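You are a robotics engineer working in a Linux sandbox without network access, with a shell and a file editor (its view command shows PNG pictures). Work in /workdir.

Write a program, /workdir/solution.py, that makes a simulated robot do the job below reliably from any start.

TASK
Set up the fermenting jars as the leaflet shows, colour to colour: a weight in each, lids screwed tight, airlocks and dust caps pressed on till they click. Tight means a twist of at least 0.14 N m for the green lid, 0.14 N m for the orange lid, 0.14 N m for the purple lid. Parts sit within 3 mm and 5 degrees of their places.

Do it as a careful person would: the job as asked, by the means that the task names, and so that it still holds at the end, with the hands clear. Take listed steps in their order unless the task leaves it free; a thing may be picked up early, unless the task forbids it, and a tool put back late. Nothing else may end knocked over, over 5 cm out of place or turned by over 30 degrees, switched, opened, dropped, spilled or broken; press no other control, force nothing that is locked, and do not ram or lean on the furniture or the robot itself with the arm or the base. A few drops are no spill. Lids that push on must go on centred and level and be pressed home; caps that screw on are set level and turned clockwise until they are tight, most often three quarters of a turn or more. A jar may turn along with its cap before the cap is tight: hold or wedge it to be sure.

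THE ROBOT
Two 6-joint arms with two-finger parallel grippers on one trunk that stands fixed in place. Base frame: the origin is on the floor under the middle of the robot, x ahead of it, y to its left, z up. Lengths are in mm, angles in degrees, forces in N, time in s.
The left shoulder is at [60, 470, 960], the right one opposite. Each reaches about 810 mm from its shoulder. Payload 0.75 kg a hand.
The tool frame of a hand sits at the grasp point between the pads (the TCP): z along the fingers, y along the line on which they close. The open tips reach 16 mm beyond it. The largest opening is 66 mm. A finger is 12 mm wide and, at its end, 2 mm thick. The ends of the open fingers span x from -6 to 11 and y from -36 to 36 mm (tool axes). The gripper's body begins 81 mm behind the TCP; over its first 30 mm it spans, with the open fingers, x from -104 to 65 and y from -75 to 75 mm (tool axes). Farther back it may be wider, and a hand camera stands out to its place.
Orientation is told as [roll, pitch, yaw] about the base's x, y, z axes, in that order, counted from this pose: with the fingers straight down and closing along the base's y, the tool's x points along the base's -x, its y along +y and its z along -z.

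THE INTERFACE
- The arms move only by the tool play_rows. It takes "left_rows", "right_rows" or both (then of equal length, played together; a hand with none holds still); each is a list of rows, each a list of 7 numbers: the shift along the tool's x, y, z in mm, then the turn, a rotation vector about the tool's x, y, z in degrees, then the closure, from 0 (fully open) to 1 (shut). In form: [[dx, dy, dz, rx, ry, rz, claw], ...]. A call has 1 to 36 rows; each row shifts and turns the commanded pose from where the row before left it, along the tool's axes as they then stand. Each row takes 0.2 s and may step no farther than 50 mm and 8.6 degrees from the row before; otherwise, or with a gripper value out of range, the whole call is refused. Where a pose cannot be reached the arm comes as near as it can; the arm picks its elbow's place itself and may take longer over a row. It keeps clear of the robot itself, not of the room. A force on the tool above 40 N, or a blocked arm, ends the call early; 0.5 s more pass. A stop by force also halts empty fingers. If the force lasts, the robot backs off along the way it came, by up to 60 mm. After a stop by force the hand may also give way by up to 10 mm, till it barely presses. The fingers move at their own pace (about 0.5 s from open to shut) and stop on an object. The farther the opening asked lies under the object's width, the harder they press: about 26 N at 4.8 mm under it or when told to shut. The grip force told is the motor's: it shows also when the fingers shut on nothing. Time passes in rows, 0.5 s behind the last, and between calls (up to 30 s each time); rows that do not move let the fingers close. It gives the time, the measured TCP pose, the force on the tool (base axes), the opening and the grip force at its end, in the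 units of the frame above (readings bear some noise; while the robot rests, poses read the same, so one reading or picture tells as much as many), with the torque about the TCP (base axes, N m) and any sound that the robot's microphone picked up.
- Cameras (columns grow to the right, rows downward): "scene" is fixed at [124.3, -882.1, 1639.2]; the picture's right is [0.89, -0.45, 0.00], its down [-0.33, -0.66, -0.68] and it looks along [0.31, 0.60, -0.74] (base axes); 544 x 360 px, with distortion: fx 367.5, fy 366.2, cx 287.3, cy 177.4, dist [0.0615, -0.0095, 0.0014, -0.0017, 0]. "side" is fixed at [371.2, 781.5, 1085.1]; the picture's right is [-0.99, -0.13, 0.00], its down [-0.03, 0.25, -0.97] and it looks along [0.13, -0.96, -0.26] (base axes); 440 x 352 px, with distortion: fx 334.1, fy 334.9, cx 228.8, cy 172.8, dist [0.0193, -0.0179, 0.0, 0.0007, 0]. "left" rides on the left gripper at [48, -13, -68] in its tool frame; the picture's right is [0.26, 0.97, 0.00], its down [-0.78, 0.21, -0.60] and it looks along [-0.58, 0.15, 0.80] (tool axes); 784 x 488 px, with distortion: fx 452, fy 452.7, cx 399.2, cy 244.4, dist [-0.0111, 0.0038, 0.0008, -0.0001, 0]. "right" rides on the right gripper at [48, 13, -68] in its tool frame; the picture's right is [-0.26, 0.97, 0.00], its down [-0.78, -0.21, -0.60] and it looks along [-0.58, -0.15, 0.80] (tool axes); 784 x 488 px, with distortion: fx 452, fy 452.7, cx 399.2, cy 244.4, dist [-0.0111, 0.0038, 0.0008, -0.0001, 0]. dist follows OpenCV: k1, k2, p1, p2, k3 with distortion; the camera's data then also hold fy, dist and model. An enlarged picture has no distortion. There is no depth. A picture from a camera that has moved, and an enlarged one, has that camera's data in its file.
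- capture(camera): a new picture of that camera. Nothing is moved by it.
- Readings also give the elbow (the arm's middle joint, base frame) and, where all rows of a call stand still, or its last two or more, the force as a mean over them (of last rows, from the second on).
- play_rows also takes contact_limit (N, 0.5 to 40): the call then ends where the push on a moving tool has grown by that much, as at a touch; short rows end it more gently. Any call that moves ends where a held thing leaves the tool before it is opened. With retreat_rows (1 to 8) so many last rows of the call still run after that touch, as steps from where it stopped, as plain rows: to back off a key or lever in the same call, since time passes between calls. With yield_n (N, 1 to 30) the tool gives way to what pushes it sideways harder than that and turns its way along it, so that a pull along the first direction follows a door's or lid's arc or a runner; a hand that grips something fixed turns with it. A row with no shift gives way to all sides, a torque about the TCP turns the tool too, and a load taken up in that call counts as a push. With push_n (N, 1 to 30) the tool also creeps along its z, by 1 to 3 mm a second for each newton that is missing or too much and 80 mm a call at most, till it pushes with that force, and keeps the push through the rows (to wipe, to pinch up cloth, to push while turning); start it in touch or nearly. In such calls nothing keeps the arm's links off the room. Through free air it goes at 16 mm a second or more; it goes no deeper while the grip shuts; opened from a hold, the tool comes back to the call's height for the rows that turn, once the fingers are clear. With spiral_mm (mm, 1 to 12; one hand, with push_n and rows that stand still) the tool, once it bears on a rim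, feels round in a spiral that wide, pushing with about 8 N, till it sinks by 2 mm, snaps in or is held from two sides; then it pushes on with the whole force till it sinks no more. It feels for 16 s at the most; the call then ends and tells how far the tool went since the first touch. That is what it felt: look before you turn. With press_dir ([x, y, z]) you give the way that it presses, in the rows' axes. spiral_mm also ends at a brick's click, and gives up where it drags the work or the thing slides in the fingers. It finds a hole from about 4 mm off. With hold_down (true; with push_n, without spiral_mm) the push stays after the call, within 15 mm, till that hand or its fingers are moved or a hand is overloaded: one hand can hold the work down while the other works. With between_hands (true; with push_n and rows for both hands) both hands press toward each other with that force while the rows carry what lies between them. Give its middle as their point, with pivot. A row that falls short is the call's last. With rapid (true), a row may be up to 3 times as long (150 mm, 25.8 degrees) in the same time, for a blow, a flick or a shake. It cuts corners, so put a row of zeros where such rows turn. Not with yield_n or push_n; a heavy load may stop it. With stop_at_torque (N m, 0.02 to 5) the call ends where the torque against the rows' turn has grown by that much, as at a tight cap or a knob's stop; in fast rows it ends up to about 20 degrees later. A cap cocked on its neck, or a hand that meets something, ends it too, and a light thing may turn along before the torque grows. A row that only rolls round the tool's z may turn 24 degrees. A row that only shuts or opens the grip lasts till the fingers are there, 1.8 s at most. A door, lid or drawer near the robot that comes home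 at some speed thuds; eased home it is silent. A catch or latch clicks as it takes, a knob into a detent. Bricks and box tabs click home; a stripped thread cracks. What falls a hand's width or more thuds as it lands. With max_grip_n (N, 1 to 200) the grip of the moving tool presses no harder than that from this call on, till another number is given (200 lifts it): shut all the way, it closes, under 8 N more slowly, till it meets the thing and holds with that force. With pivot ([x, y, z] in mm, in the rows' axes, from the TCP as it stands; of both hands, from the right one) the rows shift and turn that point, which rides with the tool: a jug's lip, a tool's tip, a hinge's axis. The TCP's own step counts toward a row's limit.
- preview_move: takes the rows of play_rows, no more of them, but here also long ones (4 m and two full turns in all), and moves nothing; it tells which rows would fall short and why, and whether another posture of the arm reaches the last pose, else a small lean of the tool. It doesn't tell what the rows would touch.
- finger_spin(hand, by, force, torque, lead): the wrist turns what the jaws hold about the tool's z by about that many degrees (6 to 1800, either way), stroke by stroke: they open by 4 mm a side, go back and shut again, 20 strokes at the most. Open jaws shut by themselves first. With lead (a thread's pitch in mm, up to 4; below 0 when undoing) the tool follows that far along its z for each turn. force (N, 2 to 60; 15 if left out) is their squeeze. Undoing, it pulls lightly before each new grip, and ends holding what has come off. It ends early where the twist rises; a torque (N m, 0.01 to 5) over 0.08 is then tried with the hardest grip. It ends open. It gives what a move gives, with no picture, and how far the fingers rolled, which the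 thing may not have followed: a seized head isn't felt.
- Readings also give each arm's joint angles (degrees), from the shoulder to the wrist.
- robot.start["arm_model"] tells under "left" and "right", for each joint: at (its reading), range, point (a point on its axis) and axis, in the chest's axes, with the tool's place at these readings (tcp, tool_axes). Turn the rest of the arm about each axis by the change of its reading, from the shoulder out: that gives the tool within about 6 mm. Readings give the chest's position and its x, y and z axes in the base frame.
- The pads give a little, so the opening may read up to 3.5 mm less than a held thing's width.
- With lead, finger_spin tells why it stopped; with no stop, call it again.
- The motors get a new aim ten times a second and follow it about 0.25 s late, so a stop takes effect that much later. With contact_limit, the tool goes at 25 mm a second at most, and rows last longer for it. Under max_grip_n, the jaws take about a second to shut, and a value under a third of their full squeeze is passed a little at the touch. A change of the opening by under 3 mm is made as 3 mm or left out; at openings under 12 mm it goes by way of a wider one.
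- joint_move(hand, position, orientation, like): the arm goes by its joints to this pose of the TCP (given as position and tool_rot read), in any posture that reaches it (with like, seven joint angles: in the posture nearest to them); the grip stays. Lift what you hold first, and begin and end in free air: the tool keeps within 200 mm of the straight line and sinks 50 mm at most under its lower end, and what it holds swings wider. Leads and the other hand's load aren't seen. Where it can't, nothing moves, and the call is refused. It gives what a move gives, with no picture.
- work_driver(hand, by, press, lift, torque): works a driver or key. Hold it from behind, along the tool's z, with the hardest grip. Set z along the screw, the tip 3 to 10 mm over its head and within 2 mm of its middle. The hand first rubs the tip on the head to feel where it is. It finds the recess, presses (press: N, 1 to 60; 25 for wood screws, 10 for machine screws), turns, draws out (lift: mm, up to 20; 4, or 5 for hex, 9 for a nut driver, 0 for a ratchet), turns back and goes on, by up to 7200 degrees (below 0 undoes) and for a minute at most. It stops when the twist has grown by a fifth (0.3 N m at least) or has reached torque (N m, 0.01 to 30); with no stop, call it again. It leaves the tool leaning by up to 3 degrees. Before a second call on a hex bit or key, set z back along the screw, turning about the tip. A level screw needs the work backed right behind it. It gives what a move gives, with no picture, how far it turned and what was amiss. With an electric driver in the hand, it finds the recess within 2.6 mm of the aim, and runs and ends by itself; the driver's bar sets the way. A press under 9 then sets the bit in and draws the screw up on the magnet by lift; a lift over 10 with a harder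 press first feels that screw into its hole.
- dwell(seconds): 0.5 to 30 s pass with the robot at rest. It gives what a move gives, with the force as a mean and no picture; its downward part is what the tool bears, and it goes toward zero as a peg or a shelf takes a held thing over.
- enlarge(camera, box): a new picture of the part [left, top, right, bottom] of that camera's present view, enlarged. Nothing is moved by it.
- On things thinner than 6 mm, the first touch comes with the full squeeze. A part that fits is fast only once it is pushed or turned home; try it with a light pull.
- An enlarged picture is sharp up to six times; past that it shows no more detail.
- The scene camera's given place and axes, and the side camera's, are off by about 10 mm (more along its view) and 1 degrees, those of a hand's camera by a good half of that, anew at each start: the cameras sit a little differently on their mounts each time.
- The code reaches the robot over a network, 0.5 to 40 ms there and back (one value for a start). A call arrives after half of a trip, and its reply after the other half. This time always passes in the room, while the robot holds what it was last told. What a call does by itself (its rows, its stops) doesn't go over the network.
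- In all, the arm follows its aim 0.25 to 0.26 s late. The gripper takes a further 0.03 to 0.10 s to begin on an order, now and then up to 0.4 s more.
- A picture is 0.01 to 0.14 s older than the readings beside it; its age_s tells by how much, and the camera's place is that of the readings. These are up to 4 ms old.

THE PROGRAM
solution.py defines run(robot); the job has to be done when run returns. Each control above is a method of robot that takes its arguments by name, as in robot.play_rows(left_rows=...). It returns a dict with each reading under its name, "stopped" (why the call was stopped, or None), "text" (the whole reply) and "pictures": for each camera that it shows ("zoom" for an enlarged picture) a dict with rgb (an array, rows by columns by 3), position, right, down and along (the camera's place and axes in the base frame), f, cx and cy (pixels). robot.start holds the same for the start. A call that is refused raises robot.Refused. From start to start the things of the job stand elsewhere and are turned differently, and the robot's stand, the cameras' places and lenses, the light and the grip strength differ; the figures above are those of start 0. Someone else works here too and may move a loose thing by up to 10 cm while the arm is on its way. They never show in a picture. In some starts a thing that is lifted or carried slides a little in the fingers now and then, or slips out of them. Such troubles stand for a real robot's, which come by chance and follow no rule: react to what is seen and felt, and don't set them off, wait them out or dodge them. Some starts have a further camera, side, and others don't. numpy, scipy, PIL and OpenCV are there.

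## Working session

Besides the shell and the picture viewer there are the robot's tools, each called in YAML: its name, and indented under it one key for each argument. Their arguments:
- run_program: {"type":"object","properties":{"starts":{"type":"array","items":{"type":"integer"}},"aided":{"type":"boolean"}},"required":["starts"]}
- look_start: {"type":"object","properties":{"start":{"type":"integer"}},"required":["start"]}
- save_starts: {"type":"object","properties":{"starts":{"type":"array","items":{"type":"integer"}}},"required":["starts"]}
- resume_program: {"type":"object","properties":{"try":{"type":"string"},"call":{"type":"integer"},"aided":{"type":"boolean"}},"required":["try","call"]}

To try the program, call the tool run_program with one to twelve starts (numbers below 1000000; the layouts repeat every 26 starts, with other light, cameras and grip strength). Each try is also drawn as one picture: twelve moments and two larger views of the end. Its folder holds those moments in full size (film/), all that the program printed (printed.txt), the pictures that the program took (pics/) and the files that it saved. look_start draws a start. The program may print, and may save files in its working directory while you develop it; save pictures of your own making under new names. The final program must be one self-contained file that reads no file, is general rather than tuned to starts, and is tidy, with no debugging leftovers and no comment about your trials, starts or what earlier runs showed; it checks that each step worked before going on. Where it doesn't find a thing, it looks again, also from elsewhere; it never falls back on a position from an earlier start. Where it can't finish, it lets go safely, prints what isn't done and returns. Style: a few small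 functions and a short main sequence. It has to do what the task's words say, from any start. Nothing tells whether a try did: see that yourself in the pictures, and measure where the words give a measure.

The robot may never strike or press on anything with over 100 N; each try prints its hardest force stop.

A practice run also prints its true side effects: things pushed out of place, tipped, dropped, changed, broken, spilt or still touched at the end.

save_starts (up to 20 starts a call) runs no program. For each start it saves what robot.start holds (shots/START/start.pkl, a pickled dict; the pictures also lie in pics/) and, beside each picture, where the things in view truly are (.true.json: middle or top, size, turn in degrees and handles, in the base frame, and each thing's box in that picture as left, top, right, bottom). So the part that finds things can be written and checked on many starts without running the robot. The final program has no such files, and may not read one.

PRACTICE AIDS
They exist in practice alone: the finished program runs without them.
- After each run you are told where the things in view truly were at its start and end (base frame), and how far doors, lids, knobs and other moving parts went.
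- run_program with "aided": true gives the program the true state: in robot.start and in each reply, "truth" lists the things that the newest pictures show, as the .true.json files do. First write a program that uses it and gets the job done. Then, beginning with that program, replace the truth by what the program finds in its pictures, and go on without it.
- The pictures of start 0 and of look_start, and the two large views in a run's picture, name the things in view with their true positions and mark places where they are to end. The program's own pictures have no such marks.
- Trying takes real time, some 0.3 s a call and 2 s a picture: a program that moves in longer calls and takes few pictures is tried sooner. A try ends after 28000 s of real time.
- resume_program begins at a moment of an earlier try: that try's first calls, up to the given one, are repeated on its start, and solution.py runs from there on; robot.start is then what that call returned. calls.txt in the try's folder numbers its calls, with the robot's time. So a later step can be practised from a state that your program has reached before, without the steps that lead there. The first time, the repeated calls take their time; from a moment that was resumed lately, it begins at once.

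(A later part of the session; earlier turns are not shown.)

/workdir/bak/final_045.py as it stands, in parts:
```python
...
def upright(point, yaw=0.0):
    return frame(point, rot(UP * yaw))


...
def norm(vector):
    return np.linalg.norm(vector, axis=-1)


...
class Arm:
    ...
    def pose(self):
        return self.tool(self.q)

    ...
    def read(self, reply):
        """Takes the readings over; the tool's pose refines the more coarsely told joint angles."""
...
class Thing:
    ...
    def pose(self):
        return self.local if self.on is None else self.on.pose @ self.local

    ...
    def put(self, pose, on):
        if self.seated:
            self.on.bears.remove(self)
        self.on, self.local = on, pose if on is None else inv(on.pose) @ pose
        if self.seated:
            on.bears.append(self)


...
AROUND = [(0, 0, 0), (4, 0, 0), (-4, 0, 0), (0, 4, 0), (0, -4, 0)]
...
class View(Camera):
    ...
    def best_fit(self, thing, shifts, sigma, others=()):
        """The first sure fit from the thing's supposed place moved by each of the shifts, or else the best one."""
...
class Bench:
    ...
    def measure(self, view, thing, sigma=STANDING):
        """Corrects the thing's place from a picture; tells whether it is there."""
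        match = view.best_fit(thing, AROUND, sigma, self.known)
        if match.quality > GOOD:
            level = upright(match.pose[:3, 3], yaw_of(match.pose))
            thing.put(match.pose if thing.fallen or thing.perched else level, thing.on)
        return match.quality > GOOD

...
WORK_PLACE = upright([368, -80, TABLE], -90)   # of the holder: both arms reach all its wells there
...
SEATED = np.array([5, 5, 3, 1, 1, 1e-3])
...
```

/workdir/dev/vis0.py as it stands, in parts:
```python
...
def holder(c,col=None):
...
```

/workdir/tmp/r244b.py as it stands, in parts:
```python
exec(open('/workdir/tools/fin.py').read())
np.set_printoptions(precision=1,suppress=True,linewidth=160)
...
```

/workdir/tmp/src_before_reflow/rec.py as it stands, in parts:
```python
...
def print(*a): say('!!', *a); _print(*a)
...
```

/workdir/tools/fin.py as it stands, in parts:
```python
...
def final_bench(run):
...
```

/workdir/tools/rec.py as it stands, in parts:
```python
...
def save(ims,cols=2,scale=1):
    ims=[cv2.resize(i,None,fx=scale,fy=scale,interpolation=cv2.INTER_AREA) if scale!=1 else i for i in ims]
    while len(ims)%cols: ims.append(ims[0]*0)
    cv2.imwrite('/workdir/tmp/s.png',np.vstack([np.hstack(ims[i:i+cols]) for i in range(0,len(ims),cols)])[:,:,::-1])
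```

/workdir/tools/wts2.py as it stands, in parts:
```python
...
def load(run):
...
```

run_program:
  starts: [270,296,322,348,374,400,253,279,305,249,275,268]

```text
start 270: the program ran to its end; ended at 1223 s after 669 calls; force stops 0; side effects: none; picture: runs/045_start270/film.png
truly, at the start (base frame, mm): jar holder middle [627.0, -66.0, 755.0], turned -92.0 degrees; cabbage jar middle [625.0, 319.0, 795.0], turned -86.0 degrees; pickle weight middle [465.0, 52.0, 753.0], turned -72.0 degrees; carrot jar middle [659.0, 177.0, 795.0], turned -117.0 degrees; pickle weight middle [468.0, -58.0, 753.0], turned -69.0 degrees; beetroot jar middle [567.0, 181.0, 795.0], turned -85.0 degrees; pickle weight middle [416.0, -132.0, 753.0], turned -99.0 degrees; green lid middle [445.0, -338.0, 754.0], turned -73.0 degrees; green airlock middle [772.0, -332.0, 782.0], turned -110.0 degrees; green dust cap middle [340.0, 197.0, 749.0], turned -74.0 degrees; orange lid middle [594.0, -292.0, 754.0], turned -71.0 degrees; orange airlock middle [749.0, -393.0, 782.0], turned -110.0 degrees; orange dust cap middle [478.0, 126.0, 749.0], turned -75.0 degrees; purple lid middle [494.0, -242.0, 754.0], turned -108.0 degrees; purple airlock middle [794.0, -271.0, 782.0], turned -110.0 degrees; purple dust cap middle [497.0, 260.0, 749.0], turned -97.0 degrees
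truly, at the end (base frame, mm): jar holder middle [627.0, -72.0, 755.0], turned -92.0 degrees; cabbage jar middle [629.0, 23.0, 801.0], turned 172.0 degrees; pickle weight middle [623.0, -166.0, 841.0], turned -153.0 degrees; carrot jar middle [626.0, -73.0, 801.0], turned -165.0 degrees; pickle weight middle [630.0, 23.0, 841.0], turned 2.0 degrees; beetroot jar middle [623.0, -167.0, 801.0], turned -101.0 degrees; pickle weight middle [626.0, -73.0, 841.0], turned 135.0 degrees; green lid middle [629.0, 23.0, 857.0], turned 110.0 degrees; green airlock middle [629.0, 23.0, 893.0], turned -54.0 degrees; green dust cap middle [629.0, 23.0, 925.0], turned -46.0 degrees; orange lid middle [626.0, -73.0, 857.0], turned 114.0 degrees; orange airlock middle [626.0, -73.0, 893.0], turned -65.0 degrees; orange dust cap middle [626.0, -73.0, 925.0], turned -99.0 degrees; purple lid middle [623.0, -167.0, 857.0], turned 84.0 degrees; purple airlock middle [623.0, -167.0, 893.0], turned -133.0 degrees; purple dust cap middle [623.0, -167.0, 925.0], turned -159.0 degrees

start 296: the program ran to its end; ended at 1228 s after 660 calls; force stops 0; side effects: none; picture: runs/045_start296/film.png
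truly, at the start (base frame, mm): jar holder middle [627.0, -67.0, 755.0], turned -92.0 degrees; cabbage jar middle [626.0, 318.0, 795.0], turned -86.0 degrees; pickle weight middle [465.0, 52.0, 753.0], turned -72.0 degrees; carrot jar middle [659.0, 177.0, 795.0], turned -117.0 degrees; pickle weight middle [468.0, -58.0, 753.0], turned -69.0 degrees; beetroot jar middle [567.0, 180.0, 795.0], turned -85.0 degrees; pickle weight middle [416.0, -132.0, 753.0], turned -99.0 degrees; green lid middle [444.0, -338.0, 754.0], turned -73.0 degrees; green airlock middle [771.0, -332.0, 782.0], turned -110.0 degrees; green dust cap middle [340.0, 197.0, 749.0], turned -74.0 degrees; orange lid middle [594.0, -292.0, 754.0], turned -71.0 degrees; orange airlock middle [749.0, -394.0, 782.0], turned -110.0 degrees; orange dust cap middle [478.0, 126.0, 749.0], turned -75.0 degrees; purple lid middle [494.0, -242.0, 754.0], turned -108.0 degrees; purple airlock middle [793.0, -271.0, 782.0], turned -110.0 degrees; purple dust cap middle [497.0, 260.0, 749.0], turned -97.0 degrees
truly, at the end (base frame, mm): jar holder middle [627.0, -78.0, 755.0], turned -92.0 degrees; cabbage jar middle [630.0, 16.0, 801.0], turned 165.0 degrees; pickle weight middle [623.0, -174.0, 841.0], turned -152.0 degrees; carrot jar middle [626.0, -78.0, 801.0], turned -166.0 degrees; pickle weight middle [629.0, 17.0, 841.0], turned -4.0 degrees; beetroot jar middle [622.0, -173.0, 801.0], turned -101.0 degrees; pickle weight middle [625.0, -78.0, 841.0], turned 136.0 degrees; green lid middle [630.0, 16.0, 857.0], turned 119.0 degrees; green airlock middle [630.0, 16.0, 893.0], turned -55.0 degrees; green dust cap middle [630.0, 16.0, 925.0], turned -47.0 degrees; orange lid middle [626.0,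 -78.0, 857.0], turned 131.0 degrees; orange airlock middle [626.0, -78.0, 893.0], turned -66.0 degrees; orange dust cap middle [626.0, -78.0, 925.0], turned -100.0 degrees; purple lid middle [622.0, -173.0, 857.0], turned 82.0 degrees; purple airlock middle [622.0, -173.0, 893.0], turned -113.0 degrees; purple dust cap middle [622.0, -173.0, 925.0], turned -160.0 degrees

start 322: the program ran to its end; ended at 1303 s after 727 calls; force stops 0; side effects: none; picture: runs/045_start322/film.png
truly, at the start (base frame, mm): jar holder middle [627.0, -67.0, 755.0], turned -92.0 degrees; cabbage jar middle [626.0, 318.0, 795.0], turned -86.0 degrees; pickle weight middle [465.0, 52.0, 753.0], turned -72.0 degrees; carrot jar middle [659.0, 177.0, 795.0], turned -117.0 degrees; pickle weight middle [468.0, -58.0, 753.0], turned -69.0 degrees; beetroot jar middle [567.0, 180.0, 795.0], turned -85.0 degrees; pickle weight middle [416.0, -132.0, 753.0], turned -99.0 degrees; green lid middle [444.0, -338.0, 754.0], turned -73.0 degrees; green airlock middle [771.0, -332.0, 782.0], turned -110.0 degrees; green dust cap middle [340.0, 197.0, 749.0], turned -74.0 degrees; orange lid middle [594.0, -292.0, 754.0], turned -71.0 degrees; orange airlock middle [749.0, -394.0, 782.0], turned -110.0 degrees; orange dust cap middle [478.0, 126.0, 749.0], turned -75.0 degrees; purple lid middle [494.0, -242.0, 754.0], turned -108.0 degrees; purple airlock middle [793.0, -271.0, 782.0], turned -110.0 degrees; purple dust cap middle [497.0, 260.0, 749.0], turned -97.0 degrees
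truly, at the end (base frame, mm): jar holder middle [627.0, -72.0, 755.0], turned -92.0 degrees; cabbage jar middle [630.0, 25.0, 801.0], turned 168.0 degrees; pickle weight middle [622.0, -168.0, 841.0], turned -155.0 degrees; carrot jar middle [626.0, -72.0, 801.0], turned -157.0 degrees; pickle weight middle [628.0, 25.0, 841.0], turned 178.0 degrees; beetroot jar middle [623.0, -168.0, 801.0], turned -105.0 degrees; pickle weight middle [626.0, -72.0, 841.0], turned 143.0 degrees; green lid middle [630.0, 25.0, 857.0], turned 107.0 degrees; green airlock middle [630.0, 25.0, 893.0], turned -54.0 degrees; green dust cap middle [630.0, 25.0, 925.0], turned -47.0 degrees; orange lid middle [626.0, -72.0, 857.0], turned 137.0 degrees; orange airlock middle [626.0, -72.0, 893.0], turned -65.0 degrees; orange dust cap middle [626.0, -72.0, 925.0], turned -98.0 degrees; purple lid middle [623.0, -168.0, 857.0], turned 76.0 degrees; purple airlock middle [623.0, -168.0, 893.0], turned -112.0 degrees; purple dust cap middle [623.0, -168.0, 925.0], turned -159.0 degrees

start 348: the program ran to its end; ended at 1263 s after 707 calls; force stops 0; side effects: none; picture: runs/045_start348/film.png
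truly, at the start (base frame, mm): jar holder middle [627.0, -67.0, 755.0], turned -92.0 degrees; cabbage jar middle [626.0, 318.0, 795.0], turned -86.0 degrees; pickle weight middle [465.0, 52.0, 753.0], turned -72.0 degrees; carrot jar middle [659.0, 177.0, 795.0], turned -117.0 degrees; pickle weight middle [468.0, -58.0, 753.0], turned -69.0 degrees; beetroot jar middle [567.0, 180.0, 795.0], turned -85.0 degrees; pickle weight middle [416.0, -132.0, 753.0], turned -99.0 degrees; green lid middle [444.0, -338.0, 754.0], turned -73.0 degrees; green airlock middle [771.0, -332.0, 782.0], turned -110.0 degrees; green dust cap middle [340.0, 197.0, 749.0], turned -74.0 degrees; orange lid middle [594.0, -292.0, 754.0], turned -71.0 degrees; orange airlock middle [749.0, -394.0, 782.0], turned -110.0 degrees; orange dust cap middle [478.0, 126.0, 749.0], turned -75.0 degrees; purple lid middle [494.0, -242.0, 754.0], turned -108.0 degrees; purple airlock middle [793.0, -271.0, 782.0], turned -110.0 degrees; purple dust cap middle [497.0, 260.0, 749.0], turned -97.0 degrees
truly, at the end (base frame, mm): jar holder middle [628.0, -69.0, 755.0], turned -92.0 degrees; cabbage jar middle [630.0, 26.0, 801.0], turned 166.0 degrees; pickle weight middle [624.0, -166.0, 841.0], turned -151.0 degrees; carrot jar middle [627.0, -70.0, 801.0], turned 179.0 degrees; pickle weight middle [626.0, -69.0, 841.0], turned 168.0 degrees; beetroot jar middle [623.0, -165.0, 801.0], turned -99.0 degrees; pickle weight middle [629.0, 25.0, 841.0], turned 128.0 degrees; green lid middle [630.0, 26.0, 857.0], turned 119.0 degrees; green airlock middle [630.0, 26.0, 893.0], turned -54.0 degrees; green dust cap middle [630.0, 26.0, 925.0], turned -46.0 degrees; orange lid middle [627.0, -70.0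, 857.0], turned 113.0 degrees; orange airlock middle [627.0, -70.0, 893.0], turned -65.0 degrees; orange dust cap middle [627.0, -70.0, 925.0], turned -98.0 degrees; purple lid middle [623.0, -165.0, 857.0], turned 86.0 degrees; purple airlock middle [623.0, -165.0, 893.0], turned -103.0 degrees; purple dust cap middle [623.0, -165.0, 925.0], turned -167.0 degrees

start 374: the program ran to its end; ended at 1256 s after 674 calls; force stops 0; side effects: none; picture: runs/045_start374/film.png
truly, at the start (base frame, mm): jar holder middle [627.0, -67.0, 755.0], turned -92.0 degrees; cabbage jar middle [626.0, 318.0, 795.0], turned -86.0 degrees; pickle weight middle [465.0, 52.0, 753.0], turned -72.0 degrees; carrot jar middle [659.0, 177.0, 795.0], turned -117.0 degrees; pickle weight middle [468.0, -58.0, 753.0], turned -69.0 degrees; beetroot jar middle [567.0, 180.0, 795.0], turned -85.0 degrees; pickle weight middle [416.0, -132.0, 753.0], turned -99.0 degrees; green lid middle [444.0, -338.0, 754.0], turned -73.0 degrees; green airlock middle [771.0, -332.0, 782.0], turned -110.0 degrees; green dust cap middle [340.0, 197.0, 749.0], turned -74.0 degrees; orange lid middle [594.0, -292.0, 754.0], turned -71.0 degrees; orange airlock middle [749.0, -394.0, 782.0], turned -110.0 degrees; orange dust cap middle [478.0, 126.0, 749.0], turned -75.0 degrees; purple lid middle [494.0, -242.0, 754.0], turned -108.0 degrees; purple airlock middle [793.0, -271.0, 782.0], turned -110.0 degrees; purple dust cap middle [497.0, 260.0, 749.0], turned -97.0 degrees
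truly, at the end (base frame, mm): jar holder middle [625.0, -58.0, 755.0], turned -92.0 degrees; cabbage jar middle [627.0, 37.0, 801.0], turned 178.0 degrees; pickle weight middle [621.0, -153.0, 841.0], turned -178.0 degrees; carrot jar middle [624.0, -58.0, 801.0], turned -157.0 degrees; pickle weight middle [627.0, 36.0, 841.0], turned 9.0 degrees; beetroot jar middle [622.0, -153.0, 801.0], turned -106.0 degrees; pickle weight middle [624.0, -58.0, 841.0], turned 144.0 degrees; green lid middle [627.0, 37.0, 857.0], turned 137.0 degrees; green airlock middle [627.0, 37.0, 893.0], turned -54.0 degrees; green dust cap middle [627.0, 37.0, 925.0], turned -46.0 degrees; orange lid middle [624.0, -58.0, 857.0], turned 137.0 degrees; orange airlock middle [624.0, -58.0, 893.0], turned -64.0 degrees; orange dust cap middle [624.0, -58.0, 925.0], turned -98.0 degrees; purple lid middle [622.0, -153.0, 857.0], turned 71.0 degrees; purple airlock middle [622.0, -153.0, 893.0], turned -112.0 degrees; purple dust cap middle [622.0, -153.0, 925.0], turned -158.0 degrees

start 400: the program ran to its end; ended at 1324 s after 722 calls; force stops 0; side effects: none; picture: runs/045_start400/film.png
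truly, at the start (base frame, mm): jar holder middle [627.0, -67.0, 755.0], turned -92.0 degrees; cabbage jar middle [626.0, 318.0, 795.0], turned -86.0 degrees; pickle weight middle [465.0, 52.0, 753.0], turned -72.0 degrees; carrot jar middle [659.0, 177.0, 795.0], turned -117.0 degrees; pickle weight middle [468.0, -58.0, 753.0], turned -69.0 degrees; beetroot jar middle [567.0, 180.0, 795.0], turned -85.0 degrees; pickle weight middle [416.0, -132.0, 753.0], turned -99.0 degrees; green lid middle [444.0, -338.0, 754.0], turned -73.0 degrees; green airlock middle [771.0, -332.0, 782.0], turned -110.0 degrees; green dust cap middle [340.0, 197.0, 749.0], turned -74.0 degrees; orange lid middle [594.0, -292.0, 754.0], turned -71.0 degrees; orange airlock middle [749.0, -394.0, 782.0], turned -110.0 degrees; orange dust cap middle [478.0, 126.0, 749.0], turned -75.0 degrees; purple lid middle [494.0, -242.0, 754.0], turned -108.0 degrees; purple airlock middle [793.0, -271.0, 782.0], turned -110.0 degrees; purple dust cap middle [497.0, 260.0, 749.0], turned -97.0 degrees
truly, at the end (base frame, mm): jar holder middle [624.0, -59.0, 755.0], turned -92.0 degrees; cabbage jar middle [626.0, 37.0, 801.0], turned -180.0 degrees; pickle weight middle [620.0, -155.0, 841.0], turned 161.0 degrees; carrot jar middle [623.0, -60.0, 801.0], turned -162.0 degrees; pickle weight middle [627.0, 37.0, 841.0], turned -169.0 degrees; beetroot jar middle [620.0, -155.0, 801.0], turned -127.0 degrees; pickle weight middle [624.0, -60.0, 841.0], turned 139.0 degrees; green lid middle [626.0, 37.0, 857.0], turned 133.0 degrees; green airlock middle [626.0, 37.0, 893.0], turned -54.0 degrees; green dust cap middle [626.0, 37.0, 925.0], turned -46.0 degrees; orange lid middle [623.0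, -60.0, 857.0], turned 133.0 degrees; orange airlock middle [623.0, -60.0, 893.0], turned -65.0 degrees; orange dust cap middle [623.0, -60.0, 925.0], turned -98.0 degrees; purple lid middle [620.0, -155.0, 857.0], turned 56.0 degrees; purple airlock middle [620.0, -155.0, 893.0], turned -112.0 degrees; purple dust cap middle [620.0, -155.0, 925.0], turned -158.0 degrees
fit_one: the holder has been moved

start 253: the program ran to its end; ended at 1288 s after 703 calls; force stops 0; side effects: none; picture: runs/045_start253/film.png
truly, at the start (base frame, mm): jar holder middle [575.0, -134.0, 755.0], turned -94.0 degrees; cabbage jar middle [550.0, 223.0, 795.0], turned -72.0 degrees; pickle weight middle [406.0, -132.0, 753.0], turned -106.0 degrees; carrot jar middle [678.0, 162.0, 795.0], turned -57.0 degrees; pickle weight middle [472.0, -157.0, 753.0], turned -78.0 degrees; beetroot jar middle [543.0, 115.0, 795.0], turned -104.0 degrees; pickle weight middle [477.0, -256.0, 753.0], turned -83.0 degrees; green lid middle [400.0, -443.0, 754.0], turned -52.0 degrees; green airlock middle [769.0, -374.0, 782.0], turned -121.0 degrees; green dust cap middle [464.0, 237.0, 749.0], turned -99.0 degrees; orange lid middle [644.0, -383.0, 754.0], turned -68.0 degrees; orange airlock middle [736.0, -430.0, 782.0], turned -121.0 degrees; orange dust cap middle [452.0, -25.0, 749.0], turned -118.0 degrees; purple lid middle [471.0, -345.0, 754.0], turned -72.0 degrees; purple airlock middle [802.0, -319.0, 782.0], turned -121.0 degrees; purple dust cap middle [453.0, 119.0, 749.0], turned -100.0 degrees
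truly, at the end (base frame, mm): jar holder middle [576.0, -131.0, 755.0], turned -94.0 degrees; cabbage jar middle [582.0, -35.0, 801.0], turned -116.0 degrees; pickle weight middle [574.0, -131.0, 841.0], turned 126.0 degrees; carrot jar middle [575.0, -130.0, 801.0], turned -167.0 degrees; pickle weight middle [568.0, -226.0, 841.0], turned -104.0 degrees; beetroot jar middle [567.0, -226.0, 801.0], turned -165.0 degrees; pickle weight middle [581.0, -36.0, 841.0], turned -67.0 degrees; green lid middle [582.0, -35.0, 857.0], turned 171.0 degrees; green airlock middle [582.0, -35.0, 893.0], turned -66.0 degrees; green dust cap middle [582.0, -35.0, 925.0], turned -131.0 degrees; orange lid middle [575.0, -130.0, 857.0], turned 60.0 degrees; orange airlock middle [575.0, -130.0, 893.0], turned -70.0 degrees; orange dust cap middle [575.0, -130.0, 925.0], turned -83.0 degrees; purple lid middle [567.0, -226.0, 857.0], turned 122.0 degrees; purple airlock middle [567.0, -226.0, 893.0], turned -107.0 degrees; purple dust cap middle [567.0, -226.0, 925.0], turned -94.0 degrees

start 279: the program ran to its end; ended at 1241 s after 681 calls; force stops 0; side effects: none; picture: runs/045_start279/film.png
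truly, at the start (base frame, mm): jar holder middle [575.0, -134.0, 755.0], turned -94.0 degrees; cabbage jar middle [550.0, 223.0, 795.0], turned -72.0 degrees; pickle weight middle [406.0, -132.0, 753.0], turned -106.0 degrees; carrot jar middle [678.0, 162.0, 795.0], turned -57.0 degrees; pickle weight middle [472.0, -157.0, 753.0], turned -78.0 degrees; beetroot jar middle [543.0, 115.0, 795.0], turned -104.0 degrees; pickle weight middle [477.0, -256.0, 753.0], turned -83.0 degrees; green lid middle [400.0, -443.0, 754.0], turned -52.0 degrees; green airlock middle [769.0, -374.0, 782.0], turned -121.0 degrees; green dust cap middle [464.0, 237.0, 749.0], turned -99.0 degrees; orange lid middle [644.0, -383.0, 754.0], turned -68.0 degrees; orange airlock middle [736.0, -430.0, 782.0], turned -121.0 degrees; orange dust cap middle [452.0, -25.0, 749.0], turned -118.0 degrees; purple lid middle [471.0, -344.0, 754.0], turned -72.0 degrees; purple airlock middle [802.0, -318.0, 782.0], turned -121.0 degrees; purple dust cap middle [453.0, 119.0, 749.0], turned -99.0 degrees
truly, at the end (base frame, mm): jar holder middle [573.0, -124.0, 755.0], turned -94.0 degrees; cabbage jar middle [578.0, -30.0, 801.0], turned -139.0 degrees; pickle weight middle [571.0, -123.0, 841.0], turned -106.0 degrees; carrot jar middle [572.0, -123.0, 801.0], turned -83.0 degrees; pickle weight middle [578.0, -31.0, 841.0], turned -91.0 degrees; beetroot jar middle [566.0, -219.0, 801.0], turned -161.0 degrees; pickle weight middle [566.0, -219.0, 841.0], turned -75.0 degrees; green lid middle [578.0, -30.0, 857.0], turned 158.0 degrees; green airlock middle [578.0, -30.0, 893.0], turned -65.0 degrees; green dust cap middle [578.0, -30.0, 925.0], turned -129.0 degrees; orange lid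 middle [572.0, -123.0, 857.0], turned 145.0 degrees; orange airlock middle [572.0, -123.0, 893.0], turned -75.0 degrees; orange dust cap middle [572.0, -123.0, 925.0], turned -73.0 degrees; purple lid middle [566.0, -219.0, 857.0], turned 126.0 degrees; purple airlock middle [566.0, -219.0, 893.0], turned -134.0 degrees; purple dust cap middle [566.0, -219.0, 925.0], turned -96.0 degrees

start 305: the program ran to its end; ended at 1393 s after 757 calls; force stops 0; side effects: none; picture: runs/045_start305/film.png
truly, at the start (base frame, mm): jar holder middle [575.0, -134.0, 755.0], turned -94.0 degrees; cabbage jar middle [550.0, 223.0, 795.0], turned -72.0 degrees; pickle weight middle [406.0, -132.0, 753.0], turned -106.0 degrees; carrot jar middle [678.0, 162.0, 795.0], turned -57.0 degrees; pickle weight middle [472.0, -157.0, 753.0], turned -78.0 degrees; beetroot jar middle [543.0, 115.0, 795.0], turned -104.0 degrees; pickle weight middle [477.0, -256.0, 753.0], turned -83.0 degrees; green lid middle [400.0, -443.0, 754.0], turned -52.0 degrees; green airlock middle [769.0, -374.0, 782.0], turned -121.0 degrees; green dust cap middle [464.0, 237.0, 749.0], turned -99.0 degrees; orange lid middle [644.0, -383.0, 754.0], turned -68.0 degrees; orange airlock middle [736.0, -430.0, 782.0], turned -121.0 degrees; orange dust cap middle [452.0, -25.0, 749.0], turned -118.0 degrees; purple lid middle [471.0, -345.0, 754.0], turned -72.0 degrees; purple airlock middle [802.0, -319.0, 782.0], turned -121.0 degrees; purple dust cap middle [453.0, 119.0, 749.0], turned -100.0 degrees
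truly, at the end (base frame, mm): jar holder middle [577.0, -124.0, 755.0], turned -95.0 degrees; cabbage jar middle [583.0, -30.0, 801.0], turned -145.0 degrees; pickle weight middle [567.0, -220.0, 841.0], turned -115.0 degrees; carrot jar middle [576.0, -125.0, 801.0], turned 130.0 degrees; pickle weight middle [574.0, -125.0, 841.0], turned 118.0 degrees; beetroot jar middle [568.0, -220.0, 801.0], turned -161.0 degrees; pickle weight middle [583.0, -29.0, 841.0], turned -96.0 degrees; green lid middle [583.0, -30.0, 857.0], turned 138.0 degrees; green airlock middle [583.0, -30.0, 893.0], turned -66.0 degrees; green dust cap middle [583.0, -30.0, 925.0], turned -129.0 degrees; orange lid middle [576.0, -125.0, 857.0], turned -3.0 degrees; orange airlock middle [576.0, -125.0, 893.0], turned -76.0 degrees; orange dust cap middle [576.0, -125.0, 925.0], turned -73.0 degrees; purple lid middle [568.0, -220.0, 857.0], turned 126.0 degrees; purple airlock middle [568.0, -220.0, 893.0], turned -107.0 degrees; purple dust cap middle [568.0, -220.0, 925.0], turned -96.0 degrees
fit_one: the orange lid doesn't get tight

start 249: the program ran to its end; ended at 1436 s after 785 calls; force stops 0; side effects: none; picture: runs/045_start249/film.png
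truly, at the start (base frame, mm): jar holder middle [601.0, -128.0, 755.0], turned -84.0 degrees; cabbage jar middle [560.0, 167.0, 795.0], turned -108.0 degrees; pickle weight middle [420.0, -70.0, 753.0], turned -62.0 degrees; carrot jar middle [663.0, 120.0, 795.0], turned -122.0 degrees; pickle weight middle [488.0, -148.0, 753.0], turned -109.0 degrees; beetroot jar middle [570.0, 80.0, 795.0], turned -90.0 degrees; pickle weight middle [494.0, -277.0, 753.0], turned -99.0 degrees; green lid middle [342.0, -398.0, 754.0], turned -95.0 degrees; green airlock middle [789.0, -325.0, 782.0], turned -88.0 degrees; green dust cap middle [357.0, 74.0, 749.0], turned -91.0 degrees; orange lid middle [626.0, -413.0, 754.0], turned -117.0 degrees; orange airlock middle [791.0, -390.0, 782.0], turned -88.0 degrees; orange dust cap middle [423.0, 9.0, 749.0], turned -113.0 degrees; purple lid middle [532.0, -404.0, 754.0], turned -107.0 degrees; purple airlock middle [787.0, -260.0, 782.0], turned -88.0 degrees; purple dust cap middle [424.0, 148.0, 749.0], turned -61.0 degrees
truly, at the end (base frame, mm): jar holder middle [600.0, -121.0, 755.0], turned -84.0 degrees; cabbage jar middle [589.0, -25.0, 801.0], turned -138.0 degrees; pickle weight middle [609.0, -216.0, 841.0], turned -168.0 degrees; carrot jar middle [599.0, -120.0, 801.0], turned -104.0 degrees; pickle weight middle [599.0, -120.0, 841.0], turned -96.0 degrees; beetroot jar middle [609.0, -215.0, 801.0], turned -170.0 degrees; pickle weight middle [589.0, -26.0, 841.0], turned -70.0 degrees; green lid middle [589.0, -25.0, 857.0], turned 124.0 degrees; green airlock middle [589.0, -25.0, 893.0], turned -5.0 degrees; green dust cap middle [589.0, -25.0, 925.0], turned -56.0 degrees; orange lid middle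 [599.0, -120.0, 857.0], turned 105.0 degrees; orange airlock middle [599.0, -120.0, 893.0], turned -67.0 degrees; orange dust cap middle [599.0, -120.0, 925.0], turned -47.0 degrees; purple lid middle [609.0, -215.0, 857.0], turned 114.0 degrees; purple airlock middle [609.0, -215.0, 893.0], turned -93.0 degrees; purple dust cap middle [609.0, -215.0, 925.0], turned -38.0 degrees
bring_holder: the right arm was stopped: stopped in row 6 (right hand): the held thing left the tool; the commanded pose is now the measured one
fit_one: the purple jar has slipped in the fingers

start 275: the program ran to its end; ended at 1283 s after 700 calls; force stops 0; side effects: none; picture: runs/045_start275/film.png
truly, at the start (base frame, mm): jar holder middle [601.0, -127.0, 755.0], turned -84.0 degrees; cabbage jar middle [560.0, 167.0, 795.0], turned -108.0 degrees; pickle weight middle [420.0, -70.0, 753.0], turned -62.0 degrees; carrot jar middle [663.0, 120.0, 795.0], turned -122.0 degrees; pickle weight middle [488.0, -148.0, 753.0], turned -109.0 degrees; beetroot jar middle [570.0, 80.0, 795.0], turned -90.0 degrees; pickle weight middle [494.0, -277.0, 753.0], turned -99.0 degrees; green lid middle [342.0, -397.0, 754.0], turned -95.0 degrees; green airlock middle [789.0, -325.0, 782.0], turned -88.0 degrees; green dust cap middle [357.0, 75.0, 749.0], turned -91.0 degrees; orange lid middle [626.0, -412.0, 754.0], turned -117.0 degrees; orange airlock middle [791.0, -390.0, 782.0], turned -88.0 degrees; orange dust cap middle [423.0, 9.0, 749.0], turned -113.0 degrees; purple lid middle [532.0, -404.0, 754.0], turned -106.0 degrees; purple airlock middle [787.0, -260.0, 782.0], turned -88.0 degrees; purple dust cap middle [424.0, 148.0, 749.0], turned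 -61.0 degrees
truly, at the end (base frame, mm): jar holder middle [600.0, -122.0, 755.0], turned -84.0 degrees; cabbage jar middle [589.0, -27.0, 801.0], turned -154.0 degrees; pickle weight middle [608.0, -217.0, 841.0], turned -169.0 degrees; carrot jar middle [599.0, -121.0, 801.0], turned -101.0 degrees; pickle weight middle [596.0, -122.0, 841.0], turned -73.0 degrees; beetroot jar middle [608.0, -217.0, 801.0], turned -180.0 degrees; pickle weight middle [588.0, -27.0, 841.0], turned -88.0 degrees; green lid middle [589.0, -27.0, 857.0], turned 110.0 degrees; green airlock middle [589.0, -27.0, 893.0], turned -45.0 degrees; green dust cap middle [589.0, -27.0, 925.0], turned -56.0 degrees; orange lid middle [599.0, -121.0, 857.0], turned 111.0 degrees; orange airlock middle [599.0, -121.0, 893.0], turned -67.0 degrees; orange dust cap middle [599.0, -121.0, 925.0], turned -35.0 degrees; purple lid middle [608.0, -217.0, 857.0], turned 112.0 degrees; purple airlock middle [608.0, -217.0, 893.0], turned -95.0 degrees; purple dust cap middle [608.0, -217.0, 925.0], turned -39.0 degrees

start 268: the program ran to its end; ended at 444 s after 248 calls; force stops 0; side effects: none; picture: runs/045_start268/film.png
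truly, at the start (base frame, mm): jar holder middle [566.0, -145.0, 755.0], turned -89.0 degrees; cabbage jar middle [691.0, 223.0, 795.0], turned -91.0 degrees; pickle weight middle [465.0, -33.0, 753.0], turned -95.0 degrees; carrot jar middle [603.0, 180.0, 795.0], turned -58.0 degrees; pickle weight middle [461.0, -110.0, 753.0], turned -88.0 degrees; beetroot jar middle [605.0, 83.0, 795.0], turned -91.0 degrees; pickle weight middle [470.0, -197.0, 753.0], turned -74.0 degrees; green lid middle [405.0, -455.0, 754.0], turned -67.0 degrees; green airlock middle [757.0, -300.0, 782.0], turned -108.0 degrees; green dust cap middle [429.0, 202.0, 749.0], turned -65.0 degrees; orange lid middle [614.0, -346.0, 754.0], turned -90.0 degrees; orange airlock middle [737.0, -362.0, 782.0], turned -108.0 degrees; orange dust cap middle [348.0, -66.0, 749.0], turned -123.0 degrees; purple lid middle [357.0, -254.0, 754.0], turned -104.0 degrees; purple airlock middle [776.0, -238.0, 782.0], turned -108.0 degrees; purple dust cap middle [512.0, 147.0, 749.0], turned -80.0 degrees
truly, at the end (base frame, mm): jar holder middle [373.0, -80.0, 755.0], turned -90.0 degrees; cabbage jar middle [372.0, 16.0, 801.0], turned -146.0 degrees; pickle weight middle [460.0, -271.0, 753.0], turned -119.0 degrees; carrot jar middle [372.0, -80.0, 801.0], turned -88.0 degrees; pickle weight middle [461.0, -110.0, 753.0], turned -88.0 degrees; beetroot jar middle [674.0, 18.0, 795.0], turned -88.0 degrees; pickle weight middle [470.0, -197.0, 753.0], turned -74.0 degrees; green lid middle [405.0, -455.0, 754.0], turned -67.0 degrees; green airlock middle [757.0, -300.0, 782.0], turned -108.0 degrees; green dust cap middle [429.0, 202.0, 749.0], turned -65.0 degrees; orange lid middle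 [614.0, -346.0, 754.0], turned -90.0 degrees; orange airlock middle [737.0, -362.0, 782.0], turned -108.0 degrees; orange dust cap middle [340.0, 108.0, 749.0], turned -113.0 degrees; purple lid middle [360.0, -291.0, 754.0], turned -110.0 degrees; purple airlock middle [776.0, -238.0, 782.0], turned -108.0 degrees; purple dust cap middle [512.0, 147.0, 749.0], turned -80.0 degrees
fit_one: there is no way to take the purple jar
fit_one: there is no way to take the purple jar
fit_one: there is no way to take the purple jar
fit_one: there is no way to take the purple jar
fit_one: there is no way to take the purple jar
fit_one: there is no way to take the purple jar
fit_one: there is no way to take the purple jar
Not done: purple jar, weight for the green jar, weight for the orange jar, weight for the purple jar, green lid, orange lid, purple lid, green airlock, orange airlock, purple airlock, purple dust cap, orange dust cap, green dust cap, holder back in its place
```

```bash
cd /workdir
cat > tmp/w275.py <<'EOF'
exec(open('/workdir/tools/fin.py').read())
np.set_printoptions(precision=1,suppress=True,linewidth=160)
b,pic,calls=final_bench('045_start275')
b.holder.put(WORK_PLACE,None)
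for p in b.parts[:3]: p.put(upright(p.seat),p.target)
W=b.parts[3:6]; ims=[]
for c in calls:
    if not 190<c<420: continue
    v=pic(c,23)
    for w in W:
        if norm((v.arm.pose[:3,3]-w.seat)[:2])>12 or v.arm.pose[2,3]>935: continue
        w.put(upright(w.seat),w.target); j=w.target; jp=j.local.copy()
        ok=b.measure(v,j); m=v.best_fit(w,AROUND,SEATED,b.known)
        print(c,j.colour,'tool z',v.arm.pose[2,3].round(),'jar',ok,j.at,'q',round(m.quality,2),'weight-jar',m.pose[:3,3]-w.seat); j.local=jp
        if j.colour=='orange': ims.append(cv2.putText(cv2.resize(v.raw,(588,366)),str(c),(5,20),0,.7,(255,0,0),2))
save(ims[-6:])
EOF
timeout 500 python3 tmp/w275.py
```

```text
201 orange tool z 873.0 jar False [368. -80. 746.] q 0.0 weight-jar [ 2.5 -0.6  2. ]
213 green tool z 885.0 jar True [369.1  19.3 746.8] q 0.75 weight-jar [ 2.6 -1.7  1.4]
222 green tool z 906.0 jar True [368.7  19.  746.5] q 0.46 weight-jar [-0.5 -6.2  1. ]
229 green tool z 890.0 jar True [369.   19.3 746.8] q 0.9 weight-jar [ 0.7 -1.2  0.8]
230 green tool z 890.0 jar True [369.   19.3 746.8] q 0.85 weight-jar [ 0.7 -1.3  1. ]
237 green tool z 891.0 jar True [369.2  19.3 746.6] q 1.0 weight-jar [-1.5 -1.1  0.8]
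245 green tool z 889.0 jar True [369.1  19.  746.6] q 0.94 weight-jar [1.6 0.8 0.8]
253 green tool z 894.0 jar True [369.1  18.8 746.7] q 1.0 weight-jar [2.9 0.2 0.8]
261 green tool z 891.0 jar True [369.1  19.  746.7] q 1.0 weight-jar [-0.1 -0.6  0.7]
264 orange tool z 885.0 jar True [368.5 -76.2 746.5] q 0.5 weight-jar [ 1.9 -3.2  1.4]
273 orange tool z 901.0 jar False [368. -80. 746.] q 0.24 weight-jar [5.8 1.1 0.6]
280 orange tool z 887.0 jar True [368.7 -76.2 746.3] q 1.0 weight-jar [1.2 0.1 0.8]
281 orange tool z 887.0 jar True [368.7 -76.2 746.3] q 1.0 weight-jar [1.1 0.  0.8]
288 orange tool z 887.0 jar True [368.4 -76.2 746.4] q 1.0 weight-jar [-0.3 -0.3  0.7]
291 purple tool z 884.0 jar True [ 369.  -173.1  746.1] q 0.56 weight-jar [ 5.9 -0.7  0.4]
300 purple tool z 902.0 jar True [ 369.2 -173.1  746.1] q 0.17 weight-jar [-2.  -2.  -0.5]
307 purple tool z 885.0 jar True [ 368.6 -172.7  746.1] q 1.0 weight-jar [-0.5 -0.2  0.8]
308 purple tool z 885.0 jar True [ 368.7 -172.7  746.1] q 1.0 weight-jar [-0.3  0.1  0.6]
311 green tool z 902.0 jar True [369.1  19.1 746.5] q 0.81 weight-jar [ 0.  -0.4  0.6]
320 green tool z 901.0 jar False [368.  15. 746.] q 0.04 weight-jar [1.  1.6 0.3]
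374 green tool z 904.0 jar False [368.  15. 746.] q 0.12 weight-jar [-0.1 -3.2 -0. ]
377 orange tool z 904.0 jar True [368.2 -76.1 746.7] q 1.0 weight-jar [-0.3 -0.5  0.7]
386 orange tool z 893.0 jar False [368. -80. 746.] q 0.05 weight-jar [0.2 2.2 0.4]
```

View /workdir/tmp/s.png

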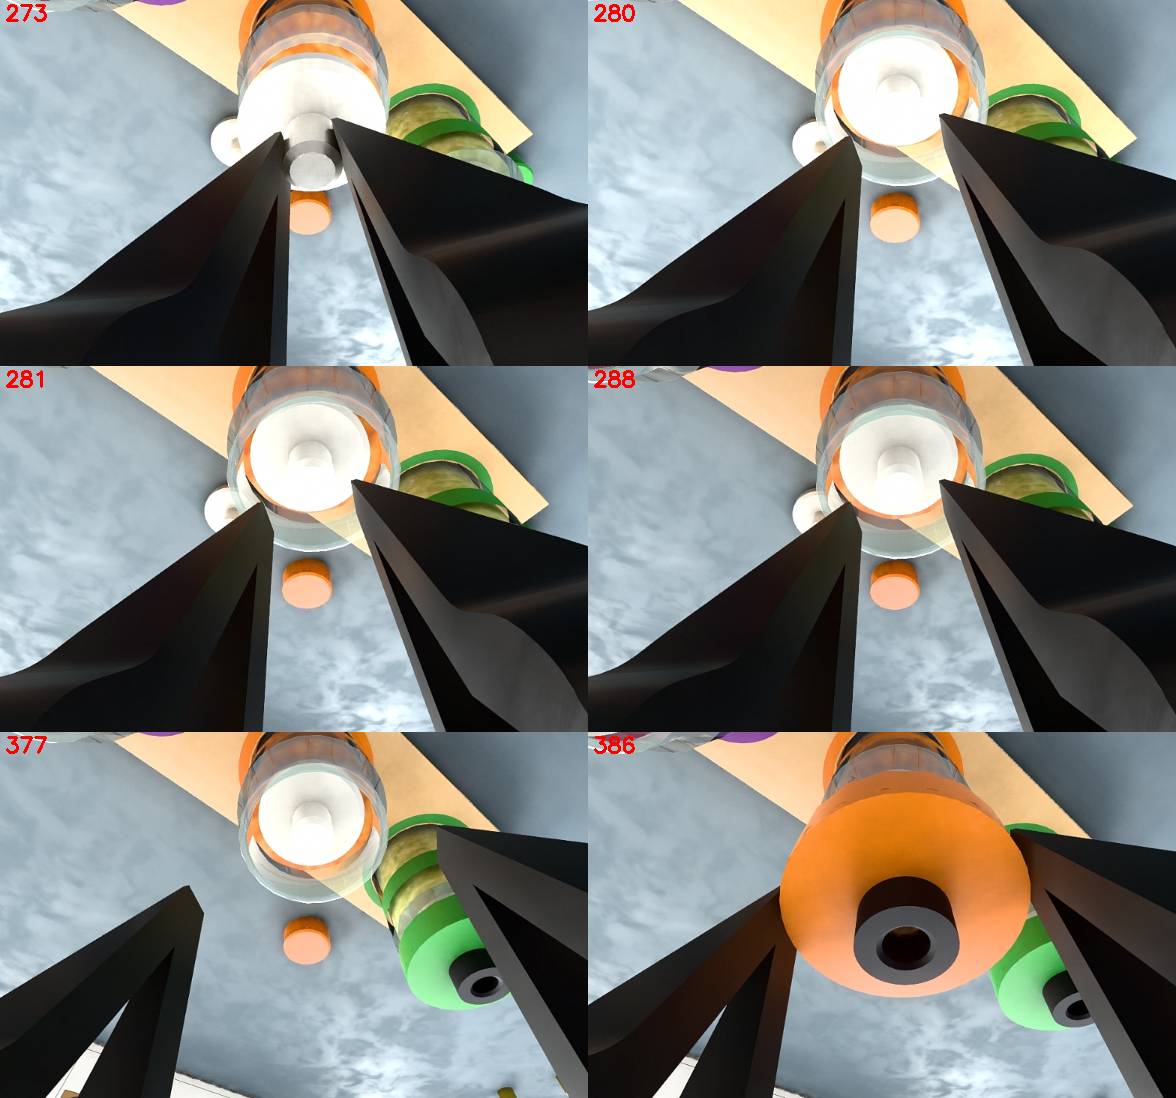

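```bash
cd /workdir && cat > tmp/drift.py <<'EOF'
import sys; sys.path.insert(0,'/workdir/tools')
import pickle,glob,os,numpy as np
np.set_printoptions(precision=1,suppress=True,linewidth=200)
runs=sorted(glob.glob('/workdir/runs/02[5-8]_*'))
ALL=[]
for run in runs:
    S=sorted(int(os.path.basename(f)[5:9]) for f in glob.glob(run+'/rec/state*.pkl'))
    seq=[]
    for f in sorted(glob.glob(run+'/rec/0*.pkl')):
        n=int(os.path.basename(f)[:4])
        if n<200 or os.path.getsize(f)<100000: continue
        T=pickle.load(open(f,'rb'))['reply'].get('truth') or []
        J={t['name'].split()[0]:t for t in T if t['name'].endswith(' jar')}; Wt=[t for t in T if 'weight' in t['name']]
        H=[t for t in T if 'holder' in t['name']]
        for k,j in J.items():
            for w in Wt:
                d=np.subtract(w['centre'],j['centre'])
                if np.hypot(*d[:2])<8:
                    lid=any('lid' in t['name'] and np.hypot(*np.subtract(t['centre'],j['centre'])[:2])<3 and t['centre'][2]<858.5 for t in T)
                    seq.append((n,k,d[:2],np.array(j['centre'][:2]),j['yaw'],lid))
    ALL.append((os.path.basename(run),S,seq))
pickle.dump(ALL,open('/workdir/tmp/drift.pkl','wb'))
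name,S,seq=ALL[5]; print(name,S)
for s in seq:
    if s[1]=='carrot': print(s)
EOF
timeout 500 python3 tmp/drift.py; ls tmp/*.py | tr '\n' ' '
```

```text
025_start82 [0, 52, 155, 181, 202, 225, 247, 266, 285, 344, 399, 454, 476, 497, 518, 543, 564, 587, 659]
(259, 'carrot', array([-3.,  0.]), array([364., -73.]), -118.0, False)
(266, 'carrot', array([ 0., -2.]), array([364., -73.]), -118.0, False)
(269, 'carrot', array([ 0., -2.]), array([364., -73.]), -118.0, False)
(272, 'carrot', array([ 0., -2.]), array([364., -73.]), -118.0, False)
(278, 'carrot', array([ 0., -2.]), array([364., -73.]), -118.0, False)
(285, 'carrot', array([ 0., -2.]), array([364., -73.]), -118.0, False)
(288, 'carrot', array([ 0., -2.]), array([364., -73.]), -118.0, False)
(291, 'carrot', array([ 0., -2.]), array([364., -73.]), -118.0, False)
(297, 'carrot', array([ 0., -2.]), array([364., -73.]), -118.0, False)
(344, 'carrot', array([ 0., -2.]), array([364., -72.]), -119.0, False)
(347, 'carrot', array([ 0., -2.]), array([364., -72.]), -119.0, False)
(350, 'carrot', array([ 0., -2.]), array([364., -72.]), -119.0, False)
(356, 'carrot', array([ 0., -2.]), array([364., -72.]), -119.0, False)
(399, 'carrot', array([0., 0.]), array([365., -71.]), -149.0, True)
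(402, 'carrot', array([0., 0.]), array([365., -71.]), -149.0, True)
(405, 'carrot', array([0., 0.]), array([365., -71.]), -149.0, True)
(411, 'carrot', array([0., 0.]), array([365., -71.]), -149.0, True)
(454, 'carrot', array([0., 0.]), array([365., -71.]), -149.0, True)
(457, 'carrot', array([0., 0.]), array([365., -71.]), -149.0, True)
(460, 'carrot', array([0., 0.]), array([365., -71.]), -149.0, True)
(466, 'carrot', array([0., 0.]), array([365., -71.]), -149.0, True)
(479, 'carrot', array([0., 0.]), array([365., -71.]), -149.0, True)
(482, 'carrot', array([0., 0.]), array([365., -71.]), -149.0, True)
(488, 'carrot', array([0., 0.]), array([365., -71.]), -149.0, True)
(500, 'carrot', array([0., 0.]), array([365., -71.]), -149.0, True)
(503, 'carrot', array([0., 0.]), array([365., -71.]), -149.0, True)
(509, 'carrot', array([0., 0.]), array([365., -71.]), -149.0, True)
(523, 'carrot', array([0., 0.]), array([365., -71.]), -149.0, True)
(526, 'carrot', array([0., 0.]), array([365., -71.]), -149.0, True)
(534, 'carrot', array([0., 0.]), array([365., -71.]), -149.0, True)
(546, 'carrot', array([0., 0.]), array([365., -71.]), -149.0, True)
(549, 'carrot', array([0., 0.]), array([365., -71.]), -149.0, True)
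(555, 'carrot', array([0., 0.]), array([365., -71.]), -149.0, True)
(567, 'carrot', array([0., 0.]), array([365., -71.]), -149.0, True)
(570, 'carrot', array([0., 0.]), array([365., -71.]), -149.0, True)
(576, 'carrot', array([0., 0.]), array([365., -71.]), -149.0, True)
(590, 'carrot', array([0., 0.]), array([365., -71.]), -149.0, True)
(605, 'carrot', array([ 0., -1.]), array([ 366., -135.]), -148.0, True)
(625, 'carrot', array([ 0., -1.]), array([ 453., -133.]), -148.0, True)
(642, 'carrot', array([ 0., -1.]), array([ 538., -129.]), -147.0, True)
(659, 'carrot', array([0., 0.]), array([ 624., -125.]), -146.0, True)
tmp/a218.py tmp/air.py tmp/air2.py tmp/air3.py tmp/air4.py tmp/d.py tmp/d10.py tmp/d11.py tmp/d12.py tmp/d13.py tmp/d14.py tmp/d5.py tmp/d6.py tmp/d7.py tmp/d8.py tmp/d9.py tmp/drift.py tmp/e.py tmp/e1.py tmp/e2.py tmp/e3.py tmp/e4.py tmp/gf.py tmp/held.py tmp/held_s.py tmp/hold.py tmp/hold2.py tmp/hold3.py tmp/l219.py tmp/l219b.py tmp/patch.py tmp/pr.py tmp/pr2.py tmp/probe_head.py tmp/probe_tail.py tmp/r244.py tmp/r244b.py tmp/reflow.py tmp/t_loc.py tmp/top.py tmp/v.py tmp/w.py tmp/w275.py tmp/x.py !! solution.py is a PROBE; final = bak/final_034.py
```

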